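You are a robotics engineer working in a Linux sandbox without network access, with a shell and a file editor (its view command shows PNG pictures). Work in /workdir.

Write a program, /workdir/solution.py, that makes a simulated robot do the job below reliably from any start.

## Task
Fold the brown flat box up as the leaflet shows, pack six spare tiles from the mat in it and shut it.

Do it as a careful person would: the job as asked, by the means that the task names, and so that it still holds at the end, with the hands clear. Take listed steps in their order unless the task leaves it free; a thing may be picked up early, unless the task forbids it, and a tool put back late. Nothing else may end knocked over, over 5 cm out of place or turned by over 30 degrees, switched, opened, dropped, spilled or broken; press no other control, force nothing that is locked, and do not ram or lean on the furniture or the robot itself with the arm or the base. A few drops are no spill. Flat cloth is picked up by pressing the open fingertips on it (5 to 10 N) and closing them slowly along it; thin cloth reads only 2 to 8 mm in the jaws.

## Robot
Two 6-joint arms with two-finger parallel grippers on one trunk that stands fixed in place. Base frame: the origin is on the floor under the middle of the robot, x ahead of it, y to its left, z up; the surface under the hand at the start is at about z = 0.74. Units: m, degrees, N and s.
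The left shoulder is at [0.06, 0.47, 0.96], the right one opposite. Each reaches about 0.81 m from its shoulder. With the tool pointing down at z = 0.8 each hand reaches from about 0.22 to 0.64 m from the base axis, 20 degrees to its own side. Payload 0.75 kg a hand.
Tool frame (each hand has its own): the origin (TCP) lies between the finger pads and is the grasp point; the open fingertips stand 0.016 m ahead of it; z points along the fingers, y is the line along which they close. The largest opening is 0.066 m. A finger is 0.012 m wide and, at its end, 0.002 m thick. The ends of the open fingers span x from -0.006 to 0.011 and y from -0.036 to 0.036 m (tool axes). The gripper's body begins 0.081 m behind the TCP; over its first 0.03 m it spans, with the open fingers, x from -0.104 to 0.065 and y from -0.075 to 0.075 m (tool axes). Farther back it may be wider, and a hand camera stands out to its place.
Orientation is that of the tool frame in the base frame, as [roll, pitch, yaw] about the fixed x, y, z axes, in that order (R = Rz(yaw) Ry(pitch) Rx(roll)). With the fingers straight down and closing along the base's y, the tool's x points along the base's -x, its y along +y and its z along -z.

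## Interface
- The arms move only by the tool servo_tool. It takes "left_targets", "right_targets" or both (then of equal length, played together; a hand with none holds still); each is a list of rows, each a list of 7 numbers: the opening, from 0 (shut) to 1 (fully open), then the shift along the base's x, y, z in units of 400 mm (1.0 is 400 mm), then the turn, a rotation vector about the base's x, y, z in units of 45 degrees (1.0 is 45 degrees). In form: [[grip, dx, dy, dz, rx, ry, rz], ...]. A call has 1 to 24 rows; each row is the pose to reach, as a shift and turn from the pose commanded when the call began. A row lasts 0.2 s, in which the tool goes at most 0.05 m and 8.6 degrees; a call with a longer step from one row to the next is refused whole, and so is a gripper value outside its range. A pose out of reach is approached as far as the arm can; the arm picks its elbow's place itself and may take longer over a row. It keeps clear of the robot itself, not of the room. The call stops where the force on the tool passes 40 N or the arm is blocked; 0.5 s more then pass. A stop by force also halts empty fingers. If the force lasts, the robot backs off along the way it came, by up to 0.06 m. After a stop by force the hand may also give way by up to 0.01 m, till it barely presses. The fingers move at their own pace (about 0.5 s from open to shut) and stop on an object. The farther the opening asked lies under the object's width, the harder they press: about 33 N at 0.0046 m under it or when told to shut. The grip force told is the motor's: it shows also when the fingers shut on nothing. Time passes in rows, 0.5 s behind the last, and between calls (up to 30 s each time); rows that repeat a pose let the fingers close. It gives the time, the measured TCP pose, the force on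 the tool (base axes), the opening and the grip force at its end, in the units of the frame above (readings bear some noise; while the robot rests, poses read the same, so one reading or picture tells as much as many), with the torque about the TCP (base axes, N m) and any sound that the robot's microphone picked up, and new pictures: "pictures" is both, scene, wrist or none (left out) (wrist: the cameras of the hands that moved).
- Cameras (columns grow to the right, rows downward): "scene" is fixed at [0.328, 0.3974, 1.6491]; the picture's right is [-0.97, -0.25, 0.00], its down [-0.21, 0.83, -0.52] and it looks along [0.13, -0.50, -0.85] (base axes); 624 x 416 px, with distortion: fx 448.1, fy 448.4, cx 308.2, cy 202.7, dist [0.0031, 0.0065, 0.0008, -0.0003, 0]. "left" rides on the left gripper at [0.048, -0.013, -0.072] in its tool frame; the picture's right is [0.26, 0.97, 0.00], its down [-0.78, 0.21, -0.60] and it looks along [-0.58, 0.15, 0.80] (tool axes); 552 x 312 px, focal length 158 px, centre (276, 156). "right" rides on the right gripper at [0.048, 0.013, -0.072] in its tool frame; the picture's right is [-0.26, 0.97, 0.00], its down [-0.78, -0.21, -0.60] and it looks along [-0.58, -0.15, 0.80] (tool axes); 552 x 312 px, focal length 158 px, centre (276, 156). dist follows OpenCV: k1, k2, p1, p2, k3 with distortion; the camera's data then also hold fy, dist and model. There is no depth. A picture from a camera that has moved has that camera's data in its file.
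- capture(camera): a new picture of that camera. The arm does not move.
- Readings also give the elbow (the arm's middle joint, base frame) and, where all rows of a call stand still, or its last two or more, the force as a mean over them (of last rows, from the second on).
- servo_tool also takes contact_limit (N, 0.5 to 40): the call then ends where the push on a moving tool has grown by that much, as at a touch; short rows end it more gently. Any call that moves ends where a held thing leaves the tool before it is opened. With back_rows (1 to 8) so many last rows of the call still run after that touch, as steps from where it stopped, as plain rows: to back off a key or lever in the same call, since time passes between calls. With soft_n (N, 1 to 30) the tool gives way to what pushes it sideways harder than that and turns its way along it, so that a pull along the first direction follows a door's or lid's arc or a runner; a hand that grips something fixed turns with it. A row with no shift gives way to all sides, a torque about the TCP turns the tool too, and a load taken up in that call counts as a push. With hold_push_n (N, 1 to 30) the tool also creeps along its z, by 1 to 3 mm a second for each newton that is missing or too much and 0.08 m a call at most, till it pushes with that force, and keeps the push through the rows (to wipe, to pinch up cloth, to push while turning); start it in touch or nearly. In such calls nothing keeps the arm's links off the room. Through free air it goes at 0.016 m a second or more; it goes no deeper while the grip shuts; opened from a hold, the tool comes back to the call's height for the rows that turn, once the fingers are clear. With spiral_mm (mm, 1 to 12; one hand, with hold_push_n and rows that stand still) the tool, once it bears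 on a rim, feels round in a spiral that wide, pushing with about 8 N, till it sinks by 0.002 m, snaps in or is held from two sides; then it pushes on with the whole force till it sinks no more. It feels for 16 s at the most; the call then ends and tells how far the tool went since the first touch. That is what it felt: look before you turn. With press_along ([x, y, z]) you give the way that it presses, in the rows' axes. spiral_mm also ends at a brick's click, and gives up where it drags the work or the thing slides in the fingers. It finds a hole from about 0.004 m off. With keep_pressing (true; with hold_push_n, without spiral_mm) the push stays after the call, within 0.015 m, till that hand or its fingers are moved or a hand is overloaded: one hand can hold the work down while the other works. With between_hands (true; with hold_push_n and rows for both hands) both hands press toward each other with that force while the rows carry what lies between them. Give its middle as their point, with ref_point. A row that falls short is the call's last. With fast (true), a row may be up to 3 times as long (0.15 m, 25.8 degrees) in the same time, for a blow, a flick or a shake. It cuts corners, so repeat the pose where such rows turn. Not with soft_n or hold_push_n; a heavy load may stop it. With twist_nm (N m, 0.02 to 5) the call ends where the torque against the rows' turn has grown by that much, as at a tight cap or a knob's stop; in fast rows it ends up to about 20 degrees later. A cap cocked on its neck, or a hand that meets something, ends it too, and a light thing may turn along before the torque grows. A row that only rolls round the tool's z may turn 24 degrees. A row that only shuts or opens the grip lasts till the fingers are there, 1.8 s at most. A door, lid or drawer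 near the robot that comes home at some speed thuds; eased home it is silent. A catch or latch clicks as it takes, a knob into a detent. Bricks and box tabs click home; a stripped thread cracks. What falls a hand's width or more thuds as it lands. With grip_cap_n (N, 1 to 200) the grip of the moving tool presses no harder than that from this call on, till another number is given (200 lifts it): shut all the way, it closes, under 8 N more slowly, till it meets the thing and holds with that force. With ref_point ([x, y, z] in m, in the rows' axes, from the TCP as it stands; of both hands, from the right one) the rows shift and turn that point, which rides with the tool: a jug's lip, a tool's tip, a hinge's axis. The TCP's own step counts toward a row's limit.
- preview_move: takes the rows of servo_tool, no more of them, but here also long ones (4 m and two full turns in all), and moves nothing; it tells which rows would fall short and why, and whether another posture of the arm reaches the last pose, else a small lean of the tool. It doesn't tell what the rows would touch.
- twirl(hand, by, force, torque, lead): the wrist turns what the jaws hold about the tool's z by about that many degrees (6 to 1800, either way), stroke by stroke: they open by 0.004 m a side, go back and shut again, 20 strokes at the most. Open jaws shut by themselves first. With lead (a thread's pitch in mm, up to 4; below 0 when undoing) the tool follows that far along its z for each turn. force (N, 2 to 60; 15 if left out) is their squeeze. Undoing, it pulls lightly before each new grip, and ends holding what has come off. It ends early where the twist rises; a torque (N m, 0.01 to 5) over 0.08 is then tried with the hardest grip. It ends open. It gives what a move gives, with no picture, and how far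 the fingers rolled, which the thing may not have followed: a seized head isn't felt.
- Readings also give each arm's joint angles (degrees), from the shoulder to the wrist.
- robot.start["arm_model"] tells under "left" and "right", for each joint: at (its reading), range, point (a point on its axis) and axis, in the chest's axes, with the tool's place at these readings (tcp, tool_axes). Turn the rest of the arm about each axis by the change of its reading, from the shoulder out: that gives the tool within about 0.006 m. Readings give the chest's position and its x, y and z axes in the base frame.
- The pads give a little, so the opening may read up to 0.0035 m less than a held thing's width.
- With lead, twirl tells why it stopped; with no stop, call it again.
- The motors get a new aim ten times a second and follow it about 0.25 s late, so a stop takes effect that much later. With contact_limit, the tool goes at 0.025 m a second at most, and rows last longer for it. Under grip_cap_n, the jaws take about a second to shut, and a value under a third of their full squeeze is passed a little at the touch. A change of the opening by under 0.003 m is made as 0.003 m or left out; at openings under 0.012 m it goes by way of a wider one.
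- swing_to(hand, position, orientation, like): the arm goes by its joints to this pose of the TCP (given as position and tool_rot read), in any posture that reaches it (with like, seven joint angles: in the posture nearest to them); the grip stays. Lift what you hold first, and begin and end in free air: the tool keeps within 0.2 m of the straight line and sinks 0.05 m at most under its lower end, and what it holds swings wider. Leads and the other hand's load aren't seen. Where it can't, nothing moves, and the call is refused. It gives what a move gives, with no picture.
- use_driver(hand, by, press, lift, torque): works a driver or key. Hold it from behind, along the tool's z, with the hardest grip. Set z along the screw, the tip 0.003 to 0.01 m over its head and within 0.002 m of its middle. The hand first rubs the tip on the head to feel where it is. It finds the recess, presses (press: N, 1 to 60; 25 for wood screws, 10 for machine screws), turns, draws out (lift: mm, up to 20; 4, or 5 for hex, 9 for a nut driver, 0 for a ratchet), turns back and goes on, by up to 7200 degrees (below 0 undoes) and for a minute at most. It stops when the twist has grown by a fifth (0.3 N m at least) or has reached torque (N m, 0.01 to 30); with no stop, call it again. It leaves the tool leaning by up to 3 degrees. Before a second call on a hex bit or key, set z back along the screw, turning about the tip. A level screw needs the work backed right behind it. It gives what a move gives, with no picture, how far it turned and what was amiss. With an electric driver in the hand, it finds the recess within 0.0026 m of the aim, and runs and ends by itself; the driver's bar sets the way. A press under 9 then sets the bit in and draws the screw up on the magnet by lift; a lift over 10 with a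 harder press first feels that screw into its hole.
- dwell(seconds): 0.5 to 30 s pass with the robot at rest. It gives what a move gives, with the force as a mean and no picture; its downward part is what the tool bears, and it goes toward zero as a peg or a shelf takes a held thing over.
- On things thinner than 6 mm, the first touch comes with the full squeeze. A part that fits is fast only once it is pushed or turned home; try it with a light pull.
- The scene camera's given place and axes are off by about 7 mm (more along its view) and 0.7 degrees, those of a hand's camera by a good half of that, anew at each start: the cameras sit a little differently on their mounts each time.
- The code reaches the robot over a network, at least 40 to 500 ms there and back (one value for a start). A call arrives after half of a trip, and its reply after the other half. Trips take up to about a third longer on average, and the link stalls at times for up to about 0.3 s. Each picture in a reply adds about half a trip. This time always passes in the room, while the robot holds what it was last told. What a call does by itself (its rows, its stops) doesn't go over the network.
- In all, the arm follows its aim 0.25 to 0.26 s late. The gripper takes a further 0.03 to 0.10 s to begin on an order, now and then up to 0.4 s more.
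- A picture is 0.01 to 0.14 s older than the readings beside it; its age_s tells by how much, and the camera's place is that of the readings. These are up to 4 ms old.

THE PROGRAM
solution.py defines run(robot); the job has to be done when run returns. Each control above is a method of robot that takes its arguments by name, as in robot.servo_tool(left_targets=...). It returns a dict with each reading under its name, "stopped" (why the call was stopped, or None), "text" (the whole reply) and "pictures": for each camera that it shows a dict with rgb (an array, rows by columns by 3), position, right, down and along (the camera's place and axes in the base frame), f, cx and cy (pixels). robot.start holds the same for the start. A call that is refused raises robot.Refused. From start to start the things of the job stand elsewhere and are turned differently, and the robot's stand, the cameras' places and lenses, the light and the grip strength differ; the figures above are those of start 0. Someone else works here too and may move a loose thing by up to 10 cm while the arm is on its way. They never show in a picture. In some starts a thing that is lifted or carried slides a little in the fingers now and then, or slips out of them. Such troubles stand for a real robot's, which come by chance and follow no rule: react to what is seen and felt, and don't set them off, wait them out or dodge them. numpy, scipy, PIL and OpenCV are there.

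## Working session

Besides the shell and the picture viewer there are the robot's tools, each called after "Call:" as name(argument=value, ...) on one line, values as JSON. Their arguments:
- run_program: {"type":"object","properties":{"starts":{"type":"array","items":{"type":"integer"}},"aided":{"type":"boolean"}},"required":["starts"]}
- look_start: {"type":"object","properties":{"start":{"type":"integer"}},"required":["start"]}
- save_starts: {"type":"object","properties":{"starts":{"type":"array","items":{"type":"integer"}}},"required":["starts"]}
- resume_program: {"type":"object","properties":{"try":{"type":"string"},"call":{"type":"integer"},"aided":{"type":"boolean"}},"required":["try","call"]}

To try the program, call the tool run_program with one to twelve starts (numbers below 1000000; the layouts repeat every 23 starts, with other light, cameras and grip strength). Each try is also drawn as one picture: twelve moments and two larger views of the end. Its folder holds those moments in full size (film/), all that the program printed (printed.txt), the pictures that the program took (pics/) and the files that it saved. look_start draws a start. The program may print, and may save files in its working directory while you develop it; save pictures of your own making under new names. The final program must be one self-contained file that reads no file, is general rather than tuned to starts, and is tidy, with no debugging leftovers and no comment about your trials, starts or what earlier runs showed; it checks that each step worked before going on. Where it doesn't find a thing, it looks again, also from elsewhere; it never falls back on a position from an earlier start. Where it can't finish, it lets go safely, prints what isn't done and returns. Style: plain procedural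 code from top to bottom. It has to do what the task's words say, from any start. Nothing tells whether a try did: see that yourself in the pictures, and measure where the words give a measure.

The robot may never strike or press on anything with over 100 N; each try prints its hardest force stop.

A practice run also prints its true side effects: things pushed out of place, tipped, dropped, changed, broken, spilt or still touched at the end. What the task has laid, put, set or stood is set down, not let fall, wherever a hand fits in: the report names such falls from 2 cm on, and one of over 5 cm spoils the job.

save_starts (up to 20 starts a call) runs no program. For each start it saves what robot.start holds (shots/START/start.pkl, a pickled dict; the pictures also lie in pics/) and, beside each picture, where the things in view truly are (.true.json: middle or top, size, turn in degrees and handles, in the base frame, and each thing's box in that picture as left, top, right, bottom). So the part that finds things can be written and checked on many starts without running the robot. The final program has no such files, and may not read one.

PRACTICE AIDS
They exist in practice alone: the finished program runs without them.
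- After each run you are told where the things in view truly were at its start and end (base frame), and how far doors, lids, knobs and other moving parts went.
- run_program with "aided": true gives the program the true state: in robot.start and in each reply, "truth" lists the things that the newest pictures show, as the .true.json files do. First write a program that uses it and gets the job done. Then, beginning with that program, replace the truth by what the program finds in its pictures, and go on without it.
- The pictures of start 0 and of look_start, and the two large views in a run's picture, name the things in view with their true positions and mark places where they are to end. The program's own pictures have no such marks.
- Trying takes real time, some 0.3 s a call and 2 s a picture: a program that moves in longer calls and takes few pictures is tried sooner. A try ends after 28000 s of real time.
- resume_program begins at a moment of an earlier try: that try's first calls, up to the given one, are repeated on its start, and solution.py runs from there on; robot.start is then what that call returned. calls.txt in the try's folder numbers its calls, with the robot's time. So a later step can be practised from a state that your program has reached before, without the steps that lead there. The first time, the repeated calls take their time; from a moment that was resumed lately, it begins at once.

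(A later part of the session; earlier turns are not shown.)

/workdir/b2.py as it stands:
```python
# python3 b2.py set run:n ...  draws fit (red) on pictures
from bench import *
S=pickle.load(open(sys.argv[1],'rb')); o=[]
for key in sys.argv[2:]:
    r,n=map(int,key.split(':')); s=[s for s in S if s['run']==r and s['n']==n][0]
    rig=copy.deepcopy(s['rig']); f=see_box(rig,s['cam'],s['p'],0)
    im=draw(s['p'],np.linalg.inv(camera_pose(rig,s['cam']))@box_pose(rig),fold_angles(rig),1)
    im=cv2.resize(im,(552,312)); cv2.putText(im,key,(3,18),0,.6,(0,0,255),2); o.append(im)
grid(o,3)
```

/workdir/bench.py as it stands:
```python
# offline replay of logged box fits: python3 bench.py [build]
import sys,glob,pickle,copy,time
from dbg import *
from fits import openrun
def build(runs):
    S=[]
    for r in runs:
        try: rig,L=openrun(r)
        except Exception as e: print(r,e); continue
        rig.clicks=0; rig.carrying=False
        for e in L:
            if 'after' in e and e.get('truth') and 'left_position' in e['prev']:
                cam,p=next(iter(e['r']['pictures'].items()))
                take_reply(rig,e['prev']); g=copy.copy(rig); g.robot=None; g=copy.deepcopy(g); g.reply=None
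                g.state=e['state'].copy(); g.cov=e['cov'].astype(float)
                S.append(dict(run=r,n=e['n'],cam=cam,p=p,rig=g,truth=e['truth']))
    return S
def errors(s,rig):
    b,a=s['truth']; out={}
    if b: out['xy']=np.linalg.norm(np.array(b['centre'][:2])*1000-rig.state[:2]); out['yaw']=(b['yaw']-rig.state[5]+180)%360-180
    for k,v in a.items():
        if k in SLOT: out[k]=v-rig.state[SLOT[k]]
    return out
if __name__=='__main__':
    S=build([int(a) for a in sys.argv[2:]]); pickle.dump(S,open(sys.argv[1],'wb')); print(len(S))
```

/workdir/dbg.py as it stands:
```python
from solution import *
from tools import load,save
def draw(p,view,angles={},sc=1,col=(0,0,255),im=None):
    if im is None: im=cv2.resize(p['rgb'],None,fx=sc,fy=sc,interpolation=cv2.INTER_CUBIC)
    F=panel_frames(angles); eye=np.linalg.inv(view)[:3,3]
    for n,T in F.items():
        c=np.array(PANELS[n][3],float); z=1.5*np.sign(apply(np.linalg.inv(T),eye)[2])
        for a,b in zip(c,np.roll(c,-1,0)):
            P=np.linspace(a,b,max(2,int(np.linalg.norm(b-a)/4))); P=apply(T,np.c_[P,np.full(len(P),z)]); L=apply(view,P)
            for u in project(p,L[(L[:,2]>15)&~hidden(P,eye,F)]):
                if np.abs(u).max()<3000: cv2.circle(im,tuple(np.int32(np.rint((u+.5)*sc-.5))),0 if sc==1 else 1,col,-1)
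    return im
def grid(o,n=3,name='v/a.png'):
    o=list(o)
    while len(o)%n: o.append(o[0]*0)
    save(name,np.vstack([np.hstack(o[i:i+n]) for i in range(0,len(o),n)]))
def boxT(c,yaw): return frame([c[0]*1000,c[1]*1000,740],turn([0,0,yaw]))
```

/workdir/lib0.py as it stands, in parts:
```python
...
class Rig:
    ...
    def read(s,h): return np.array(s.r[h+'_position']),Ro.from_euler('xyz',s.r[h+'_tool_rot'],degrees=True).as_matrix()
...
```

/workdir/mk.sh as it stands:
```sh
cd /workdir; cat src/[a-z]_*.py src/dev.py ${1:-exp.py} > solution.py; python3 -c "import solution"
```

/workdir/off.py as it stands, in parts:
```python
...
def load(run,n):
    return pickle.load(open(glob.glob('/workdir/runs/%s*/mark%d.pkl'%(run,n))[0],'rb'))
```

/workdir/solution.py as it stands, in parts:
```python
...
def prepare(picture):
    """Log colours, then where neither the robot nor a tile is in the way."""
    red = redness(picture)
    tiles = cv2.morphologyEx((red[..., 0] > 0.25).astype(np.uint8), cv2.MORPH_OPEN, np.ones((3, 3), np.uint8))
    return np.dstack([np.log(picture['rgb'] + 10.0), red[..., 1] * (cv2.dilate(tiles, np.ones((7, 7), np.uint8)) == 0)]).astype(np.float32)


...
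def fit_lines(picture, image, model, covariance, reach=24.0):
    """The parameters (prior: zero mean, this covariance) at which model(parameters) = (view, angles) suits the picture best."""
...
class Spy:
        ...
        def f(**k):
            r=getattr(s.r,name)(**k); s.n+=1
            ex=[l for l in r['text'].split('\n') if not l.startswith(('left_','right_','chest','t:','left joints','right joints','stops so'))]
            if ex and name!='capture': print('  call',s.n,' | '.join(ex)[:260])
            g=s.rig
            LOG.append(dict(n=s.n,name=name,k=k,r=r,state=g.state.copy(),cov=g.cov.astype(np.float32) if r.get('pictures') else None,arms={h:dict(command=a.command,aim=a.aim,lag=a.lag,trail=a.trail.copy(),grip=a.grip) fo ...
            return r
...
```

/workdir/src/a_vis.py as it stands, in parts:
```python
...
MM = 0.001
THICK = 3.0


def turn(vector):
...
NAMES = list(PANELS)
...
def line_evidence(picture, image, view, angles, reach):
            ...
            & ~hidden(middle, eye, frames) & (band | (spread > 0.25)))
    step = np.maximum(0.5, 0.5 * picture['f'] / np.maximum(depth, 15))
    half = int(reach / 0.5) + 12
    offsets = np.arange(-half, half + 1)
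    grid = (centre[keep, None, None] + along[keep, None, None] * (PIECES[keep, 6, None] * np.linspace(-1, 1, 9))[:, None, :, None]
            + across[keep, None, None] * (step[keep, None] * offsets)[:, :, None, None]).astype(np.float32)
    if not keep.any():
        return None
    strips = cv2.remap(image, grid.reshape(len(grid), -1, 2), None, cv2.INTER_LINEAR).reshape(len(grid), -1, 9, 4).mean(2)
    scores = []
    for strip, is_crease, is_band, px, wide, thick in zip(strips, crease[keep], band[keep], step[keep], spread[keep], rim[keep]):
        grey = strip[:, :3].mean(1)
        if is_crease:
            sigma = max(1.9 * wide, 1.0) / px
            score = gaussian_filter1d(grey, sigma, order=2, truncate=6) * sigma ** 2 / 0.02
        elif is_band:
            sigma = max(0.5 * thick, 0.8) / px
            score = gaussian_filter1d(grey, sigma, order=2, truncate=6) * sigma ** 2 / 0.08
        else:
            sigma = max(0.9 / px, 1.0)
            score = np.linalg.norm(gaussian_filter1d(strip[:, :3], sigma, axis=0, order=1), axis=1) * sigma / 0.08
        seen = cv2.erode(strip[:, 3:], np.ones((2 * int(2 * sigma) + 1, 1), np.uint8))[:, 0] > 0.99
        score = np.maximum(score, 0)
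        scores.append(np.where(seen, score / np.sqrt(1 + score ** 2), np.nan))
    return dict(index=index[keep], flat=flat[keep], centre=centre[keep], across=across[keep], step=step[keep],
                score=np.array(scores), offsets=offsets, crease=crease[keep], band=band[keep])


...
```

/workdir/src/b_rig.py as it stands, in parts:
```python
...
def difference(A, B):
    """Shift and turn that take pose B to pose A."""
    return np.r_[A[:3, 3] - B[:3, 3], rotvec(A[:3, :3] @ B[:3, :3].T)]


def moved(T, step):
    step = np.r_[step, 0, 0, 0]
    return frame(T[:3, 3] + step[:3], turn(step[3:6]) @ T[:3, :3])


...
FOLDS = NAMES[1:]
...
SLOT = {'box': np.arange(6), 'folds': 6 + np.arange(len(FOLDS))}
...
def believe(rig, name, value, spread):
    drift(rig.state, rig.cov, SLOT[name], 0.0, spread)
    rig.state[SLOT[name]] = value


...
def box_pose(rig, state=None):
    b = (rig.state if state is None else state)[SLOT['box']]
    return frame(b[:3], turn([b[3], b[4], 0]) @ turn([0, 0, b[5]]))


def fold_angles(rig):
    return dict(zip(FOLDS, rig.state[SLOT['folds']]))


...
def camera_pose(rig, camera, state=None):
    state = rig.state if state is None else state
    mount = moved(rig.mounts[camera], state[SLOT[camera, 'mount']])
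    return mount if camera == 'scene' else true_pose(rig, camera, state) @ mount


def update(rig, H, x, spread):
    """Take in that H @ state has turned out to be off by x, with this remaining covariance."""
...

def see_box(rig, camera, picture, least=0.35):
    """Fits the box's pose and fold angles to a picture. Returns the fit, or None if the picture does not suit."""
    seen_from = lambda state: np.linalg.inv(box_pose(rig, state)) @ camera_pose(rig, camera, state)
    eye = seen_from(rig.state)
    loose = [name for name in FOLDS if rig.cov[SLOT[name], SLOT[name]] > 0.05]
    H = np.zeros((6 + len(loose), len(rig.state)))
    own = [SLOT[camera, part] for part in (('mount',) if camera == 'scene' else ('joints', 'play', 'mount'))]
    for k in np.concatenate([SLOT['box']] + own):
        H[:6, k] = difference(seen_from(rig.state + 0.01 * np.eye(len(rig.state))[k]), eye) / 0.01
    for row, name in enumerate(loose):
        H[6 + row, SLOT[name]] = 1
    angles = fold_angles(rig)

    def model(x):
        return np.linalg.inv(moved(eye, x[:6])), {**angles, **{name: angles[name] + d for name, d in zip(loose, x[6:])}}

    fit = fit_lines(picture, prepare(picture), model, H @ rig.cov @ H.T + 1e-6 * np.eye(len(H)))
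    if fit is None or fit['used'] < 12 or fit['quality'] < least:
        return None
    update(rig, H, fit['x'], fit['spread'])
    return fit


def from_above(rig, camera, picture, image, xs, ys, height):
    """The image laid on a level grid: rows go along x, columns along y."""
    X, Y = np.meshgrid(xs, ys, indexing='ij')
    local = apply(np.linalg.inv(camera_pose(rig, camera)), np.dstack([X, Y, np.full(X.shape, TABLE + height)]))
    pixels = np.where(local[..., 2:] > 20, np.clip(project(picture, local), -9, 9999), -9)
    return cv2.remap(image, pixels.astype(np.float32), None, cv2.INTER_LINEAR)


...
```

```bash
cd /workdir; python3 - <<'E'
s=open('src/b_rig.py').read()
a=s.index('def see_box'); b=s.index('def from_above')
new='''def see_box(rig, camera, picture, least=0.45):
    """Fits the box's pose and fold angles to a picture. Returns how much of the picture that explains, or None if it does not suit."""
    seen_from = lambda state: np.linalg.inv(box_pose(rig, state)) @ camera_pose(rig, camera, state)
    eye = seen_from(rig.state)
    loose = [name for name in FOLDS if rig.cov[SLOT[name], SLOT[name]] > 0.05]
    H = np.zeros((6 + len(loose), len(rig.state)))
    own = [SLOT[camera, part] for part in (('mount',) if camera == 'scene' else ('joints', 'play', 'mount'))]
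    for k in np.concatenate([SLOT['box']] + own):
        H[:6, k] = difference(seen_from(rig.state + 0.01 * np.eye(len(rig.state))[k]), eye) / 0.01
    for row, name in enumerate(loose):
        H[6 + row, SLOT[name]] = 1
    angles = fold_angles(rig)

    def model(x):
        return np.linalg.inv(moved(eye, x[:6])), {**angles, **{name: angles[name] + d for name, d in zip(loose, x[6:])}}

    if 'prepared' not in picture:
        picture['prepared'] = prepare(picture)
    fit = fit_lines(picture, picture['prepared'], model, H @ rig.cov @ H.T + 1e-6 * np.eye(len(H)))
    rig.fit = fit
    if fit is None or fit['used'] < 12 or fit['quality'] < least:
        return None
    update(rig, H, fit['x'], fit['spread'])
    return fit['used'] * (fit['quality'] - 0.3)


def best_of(rig, guesses, pictures):
    """Tries each guess, a dict of what to believe, on the pictures and keeps the one that explains most. False if none suits."""
    before, best = (rig.state, rig.cov), (0, rig.state, rig.cov)
    for guess in guesses:
        rig.state, rig.cov = before[0].copy(), before[1].copy()
        for name, (value, spread) in guess.items():
            believe(rig, name, value, spread)
        merit = sum(see_box(rig, camera, picture) or 0 for camera, picture in pictures.items())
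        best = max(best, (merit, rig.state, rig.cov), key=lambda trial: trial[0])
        if DEBUG: DEBUG.append((merit, rig.state))
    _, rig.state, rig.cov = best
    return best[0] > 0


DEBUG = []
'''
s=s[:a]+new+s[b:]
open('src/b_rig.py','w').write(s)
E
sh mk.sh; cat > b3.py <<'E'
from bench import *
import solution
S=pickle.load(open(sys.argv[1],'rb'))
for s in S:
    rig=copy.deepcopy(s['rig']); k=[k for k in FOLDS if rig.cov[SLOT[k],SLOT[k]]>30]
    if not k or k[0] not in s['truth'][1]: continue
    k=k[0]; solution.DEBUG[:]=[0]; p0=rig.state[SLOT[k]]; t=time.time()
    best_of(rig,[{k:(a,5)} for a in range(0,100,10)],{s['cam']:s['p']}); e=errors(s,rig)
    D=sorted([(m,st[SLOT[k]]) for m,st in solution.DEBUG[1:]],reverse=True); alt=[d for d in D if abs(d[1]-D[0][1])>8][:1]
    print(s['run'],s['n'],k,'true %.0f prior %.0f'%(s['truth'][1][k],p0),'best %.0f(%.1f)'%D[0][::-1],'alt',['%.0f(%.1f)'%a[::-1] for a in alt],'xy %.0f'%e.get('xy',-1),'BAD' if abs(e[k])>6 else '','%.1f'%(time.time()-t))
E
python3 b3.py set1.pkl
```

```text
53 23 sideR true 0 prior 44 best 4(31.5) alt ['53(21.5)'] xy 3  1.0
53 41 sideR true 0 prior 44 best 6(31.5) alt ['32(21.4)'] xy 3 BAD 1.0
53 58 sideR true 30 prior 42 best 30(39.7) alt ['1(36.2)'] xy 3  1.0
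53 71 sideR true 72 prior 92 best 50(26.2) alt ['77(25.5)'] xy 5 BAD 1.1
53 85 sideR true 82 prior 83 best 86(23.6) alt ['70(22.2)'] xy 3  1.0
53 118 sideL true 4 prior 41 best 6(18.4) alt ['28(10.1)'] xy 6  0.8
53 137 sideL true 23 prior 49 best 23(23.5) alt ['31(20.2)'] xy 6  0.8
53 151 sideL true 70 prior 92 best 72(20.1) alt ['93(13.1)'] xy 6  0.8
53 166 sideL true 81 prior 81 best 83(20.9) alt ['33(12.0)'] xy 6  0.9
53 178 sideL true 82 prior 87 best 84(18.4) alt ['98(17.3)'] xy 6  0.9
53 190 sideL true 82 prior 84 best 84(22.5) alt ['43(15.0)'] xy 7  0.9
53 212 bearR true 85 prior 84 best 85(50.8) alt ['6(48.4)'] xy 2  1.5
53 226 fearR true -2 prior 84 best 90(59.3) alt ['0(59.3)'] xy 1 BAD 1.5
53 240 fearR true -2 prior 84 best 3(58.1) alt ['19(57.0)'] xy 1  1.5
53 254 fearR true -2 prior 84 best 90(57.4) alt ['2(56.8)'] xy 0 BAD 1.5
54 27 sideR true 26 prior 48 best 27(36.6) alt ['1(33.6)'] xy 1  1.0
54 43 sideR true 76 prior 85 best 24(27.6) alt ['0(27.6)'] xy 5 BAD 1.0
54 60 sideR true 81 prior 82 best 79(21.0) alt ['60(18.0)'] xy 2  1.0
54 88 sideL true 2 prior 0 best 6(18.3) alt ['28(7.5)'] xy 6  0.8
54 108 sideL true 24 prior 49 best 29(23.1) alt ['13(19.9)'] xy 6  0.8
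54 128 sideL true 74 prior 92 best 75(21.0) alt ['91(16.2)'] xy 6  0.9
54 145 sideL true 80 prior 92 best 81(15.6) alt ['90(15.4)'] xy 5  0.8
54 174 bearR true 84 prior 84 best 8(51.7) alt ['84(50.7)'] xy 2 BAD 1.4
54 186 fearR true 84 prior 84 best 76(61.6) alt ['4(60.9)'] xy 1 BAD 1.5
54 209 bearL true 83 prior 84 best 82(35.4) alt ['43(33.8)'] xy 4  1.0
54 221 fearL true 82 prior 84 best 82(38.8) alt ['21(37.2)'] xy 4  1.0
54 251 rim true 0 prior 49 best 2(40.3) alt ['16(31.7)'] xy 3  1.2
54 271 rim true 0 prior 49 best 6(39.7) alt ['19(32.1)'] xy 4  1.2
54 290 rim true 0 prior 49 best 5(40.2) alt ['15(35.3)'] xy 4  1.2
54 309 rim true 0 prior 49 best 5(42.2) alt ['16(35.2)'] xy 4  1.1
54 329 rim true 0 prior 49 best 2(37.5) alt ['13(33.3)'] xy 3  1.1
54 349 rim true 0 prior 49 best 2(38.3) alt ['14(33.2)'] xy 4  1.1
54 370 rim true 0 prior 49 best 8(42.6) alt ['-1(41.2)'] xy 4 BAD 1.1
55 251 rim true 12 prior 44 best 9(42.0) alt ['21(36.2)'] xy 4  1.1
55 267 rim true 21 prior 45 best 19(39.6) alt ['27(36.6)'] xy 4  1.1
55 282 rim true 31 prior 48 best 28(42.1) alt ['38(40.8)'] xy 4  1.1
55 295 rim true 39 prior 48 best 40(43.5) alt ['11(33.0)'] xy 4  1.1
55 335 front true 55 prior 45 best 53(16.5) alt ['83(12.9)'] xy 3  0.9
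56 340 front true 48 prior 45 best 48(20.2) alt ['66(19.7)'] xy 5  0.9
56 366 rim true 90 prior 85 best 83(14.6) alt ['69(14.5)'] xy 1 BAD 0.8
58 441 wingR true 33 prior 54 best 30(63.4) alt ['14(60.7)'] xy 2  1.2
58 457 wingR true 86 prior 90 best 86(56.6) alt ['4(54.3)'] xy 2  1.2
58 485 wingL true 16 prior 49 best 10(30.4) alt ['74(21.3)'] xy 6 BAD 0.7
58 500 wingL true 35 prior 46 best 34(33.2) alt ['-2(29.2)'] xy 6  0.7
58 516 wingL true 44 prior 48 best 44(33.6) alt ['1(27.8)'] xy 7  0.6
58 535 tuck true 0 prior 0 best -1(17.3) alt ['13(13.6)'] xy 3  0.6
58 546 tuck true 0 prior -2 best -2(16.0) alt ['17(15.0)'] xy 3  0.6
58 560 tuck true 1 prior -2 best -1(16.4) alt ['16(14.8)'] xy 2  0.6
58 571 tuck true 1 prior -3 best -2(16.2) alt ['11(15.6)'] xy 3  0.6
58 585 tuck true 1 prior -2 best -3(15.7) alt ['15(14.2)'] xy 2  0.6
58 596 tuck true 1 prior -2 best -0(17.5) alt ['15(15.6)'] xy 2  0.6
58 609 tuck true 1 prior -3 best -2(16.7) alt ['17(15.5)'] xy 2  0.6
60 545 tuck true 36 prior 48 best 37(25.1) alt ['28(24.2)'] xy 2  0.6
68 732 tuck true 28 prior 30 best 61(16.1) alt ['37(16.0)'] xy 14 BAD 0.5
70 439 wingR true 28 prior 49 best 24(60.5) alt ['14(59.2)'] xy 3  1.2
70 454 wingR true 46 prior 49 best 46(64.7) alt ['6(60.3)'] xy 2  1.1
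70 489 wingL true 21 prior 49 best 1(28.9) alt ['20(28.5)'] xy 6 BAD 0.7
70 503 wingL true 43 prior 47 best 44(29.9) alt ['9(24.1)'] xy 7  0.7
70 541 tuck true 28 prior 56 best 29(21.8) alt ['-13(17.8)'] xy 3  0.7
70 557 tuck true 67 prior 70 best 70(25.4) alt ['22(16.8)'] xy 2  0.7
```

```bash
cd /workdir; python3 b2.py set1.pkl 53:71 53:137 53:226 54:174 70:489 70:439 55:267 70:557 55:335
```

```text
(no output)
```

View /workdir/v/a.png

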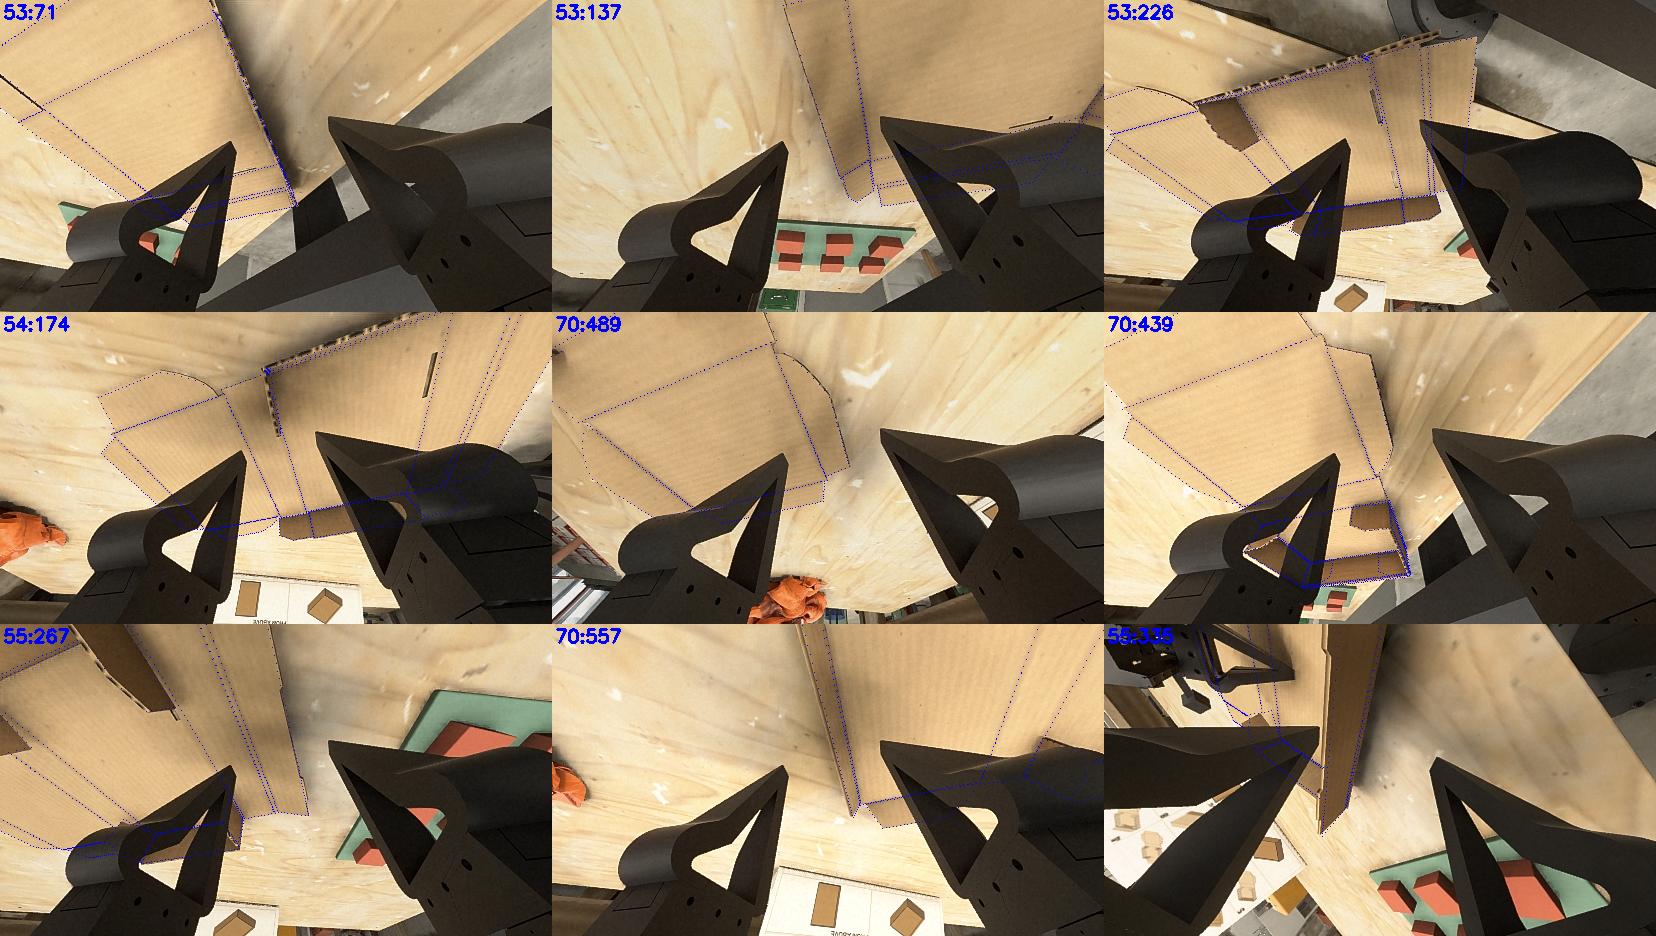

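```bash
cd /workdir; python3 - <<'E'
s=open('src/a_vis.py').read()
a=s.index("    strips = cv2.remap(image"); b=s.index("        seen = cv2.erode")
new='''    strips = cv2.remap(image, grid.reshape(len(grid), -1, 2), None, cv2.INTER_LINEAR).reshape(len(grid), -1, 9, 4)
    bent = np.array([abs(angles.get(n, 0)) > 12 for n in NAMES])[index]
    scores = []
    for samples, is_crease, is_bent, is_band, px, wide, thick in zip(strips, crease[keep], bent[keep], band[keep], step[keep], spread[keep], rim[keep]):
        strip, grain = samples.mean(1), samples[..., :3].mean(2).std(1)
        grey = strip[:, :3].mean(1)
        sigma = max(0.9 / px, 1.0)
        score = np.linalg.norm(gaussian_filter1d(strip[:, :3], sigma, axis=0, order=1), axis=1) * sigma / 0.08
        if is_crease:
            sigma = max(1.9 * wide, 1.0) / px
            score = np.maximum(gaussian_filter1d(grey, sigma, order=2, truncate=6) * sigma ** 2 / 0.02, is_bent * 0.6 * score)
        elif is_band:
            sigma = max(0.5 * thick, 0.8) / px
            score = gaussian_filter1d(grey - GRAIN * grain, sigma, order=2, truncate=6) * sigma ** 2 / 0.1
'''
s=s[:a]+new+s[b:]
s=s.replace("THICK = 3.0\n","THICK = 3.0\nGRAIN = 1.5\n")
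open('src/a_vis.py','w').write(s)
E
sh mk.sh; python3 b3.py set1.pkl | grep -v 'rim true 0\|tuck true [01] '
```

```text
53 23 sideR true 0 prior 44 best 4(31.5) alt ['74(22.3)'] xy 3  1.1
53 41 sideR true 0 prior 44 best 1(31.7) alt ['75(20.9)'] xy 4  1.1
53 58 sideR true 30 prior 42 best 32(39.7) alt ['5(36.4)'] xy 2  1.2
53 71 sideR true 72 prior 92 best 78(25.6) alt ['61(24.8)'] xy 3  1.2
53 85 sideR true 82 prior 83 best 69(24.1) alt ['85(22.9)'] xy 3 BAD 1.1
53 118 sideL true 4 prior 41 best 8(19.1) alt ['23(10.8)'] xy 6  0.9
53 137 sideL true 23 prior 49 best 23(24.3) alt ['32(20.8)'] xy 6  0.9
53 151 sideL true 70 prior 92 best 72(20.1) alt ['94(13.3)'] xy 6  0.9
53 166 sideL true 81 prior 81 best 82(21.5) alt ['66(14.8)'] xy 5  0.9
53 178 sideL true 82 prior 87 best 84(18.9) alt ['98(18.5)'] xy 6  0.9
53 190 sideL true 82 prior 84 best 84(23.2) alt ['35(15.3)'] xy 7  1.0
53 212 bearR true 85 prior 84 best 84(58.4) alt ['7(56.0)'] xy 2  1.7
53 226 fearR true -2 prior 84 best 90(71.9) alt ['2(70.1)'] xy 1 BAD 1.8
53 240 fearR true -2 prior 84 best 3(70.4) alt ['90(69.9)'] xy 1  1.8
53 254 fearR true -2 prior 84 best 90(73.1) alt ['-1(71.3)'] xy 1 BAD 1.8
54 27 sideR true 26 prior 48 best 28(35.5) alt ['1(33.5)'] xy 1  1.2
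54 43 sideR true 76 prior 85 best 10(27.9) alt ['21(26.7)'] xy 6 BAD 1.2
54 60 sideR true 81 prior 82 best 82(21.1) alt ['53(17.0)'] xy 2  1.2
54 88 sideL true 2 prior 0 best 6(18.4) alt ['27(9.5)'] xy 6  1.0
54 108 sideL true 24 prior 49 best 30(24.1) alt ['11(19.6)'] xy 6  1.0
54 128 sideL true 74 prior 92 best 75(21.4) alt ['90(15.1)'] xy 5  1.0
54 145 sideL true 80 prior 92 best 61(16.0) alt ['80(15.8)'] xy 13 BAD 1.0
54 174 bearR true 84 prior 84 best 84(57.7) alt ['5(54.8)'] xy 2  1.8
54 186 fearR true 84 prior 84 best 89(70.8) alt ['4(67.5)'] xy 1  1.8
54 209 bearL true 83 prior 84 best 83(41.5) alt ['71(40.1)'] xy 3  1.2
54 221 fearL true 82 prior 84 best 81(42.1) alt ['7(41.1)'] xy 4  1.2
55 251 rim true 12 prior 44 best 14(43.4) alt ['67(28.2)'] xy 4  1.3
55 267 rim true 21 prior 45 best 27(42.2) alt ['-3(39.0)'] xy 5 BAD 1.3
55 282 rim true 31 prior 48 best 38(44.3) alt ['26(44.2)'] xy 5 BAD 1.3
55 295 rim true 39 prior 48 best 42(45.5) alt ['33(43.5)'] xy 4  1.4
55 335 front true 55 prior 45 best 52(14.2) alt ['82(13.5)'] xy 2  1.1
56 340 front true 48 prior 45 best 68(20.0) alt ['48(18.9)'] xy 4 BAD 1.1
56 366 rim true 90 prior 85 best 82(15.8) alt ['70(14.4)'] xy 2 BAD 1.1
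58 441 wingR true 33 prior 54 best 29(66.6) alt ['4(65.4)'] xy 2  1.9
58 457 wingR true 86 prior 90 best 87(59.7) alt ['4(58.8)'] xy 2  1.7
58 485 wingL true 16 prior 49 best 15(30.2) alt ['72(21.4)'] xy 6  0.9
58 500 wingL true 35 prior 46 best 35(34.1) alt ['-2(30.0)'] xy 6  1.0
58 516 wingL true 44 prior 48 best 44(34.6) alt ['-0(28.7)'] xy 7  1.0
60 545 tuck true 36 prior 48 best 36(24.3) alt ['-15(22.0)'] xy 2  0.9
68 732 tuck true 28 prior 30 best 40(17.0) alt ['27(16.4)'] xy 2 BAD 0.7
70 439 wingR true 28 prior 49 best 23(63.0) alt ['43(55.5)'] xy 2  1.6
70 454 wingR true 46 prior 49 best 44(66.2) alt ['15(61.6)'] xy 2  1.6
70 489 wingL true 21 prior 49 best 17(28.6) alt ['3(27.9)'] xy 7  0.9
70 503 wingL true 43 prior 47 best 42(30.2) alt ['1(24.0)'] xy 6  0.9
70 541 tuck true 28 prior 56 best 31(21.9) alt ['-16(20.5)'] xy 3  0.8
70 557 tuck true 67 prior 70 best 70(24.5) alt ['12(15.4)'] xy 2  0.9
```

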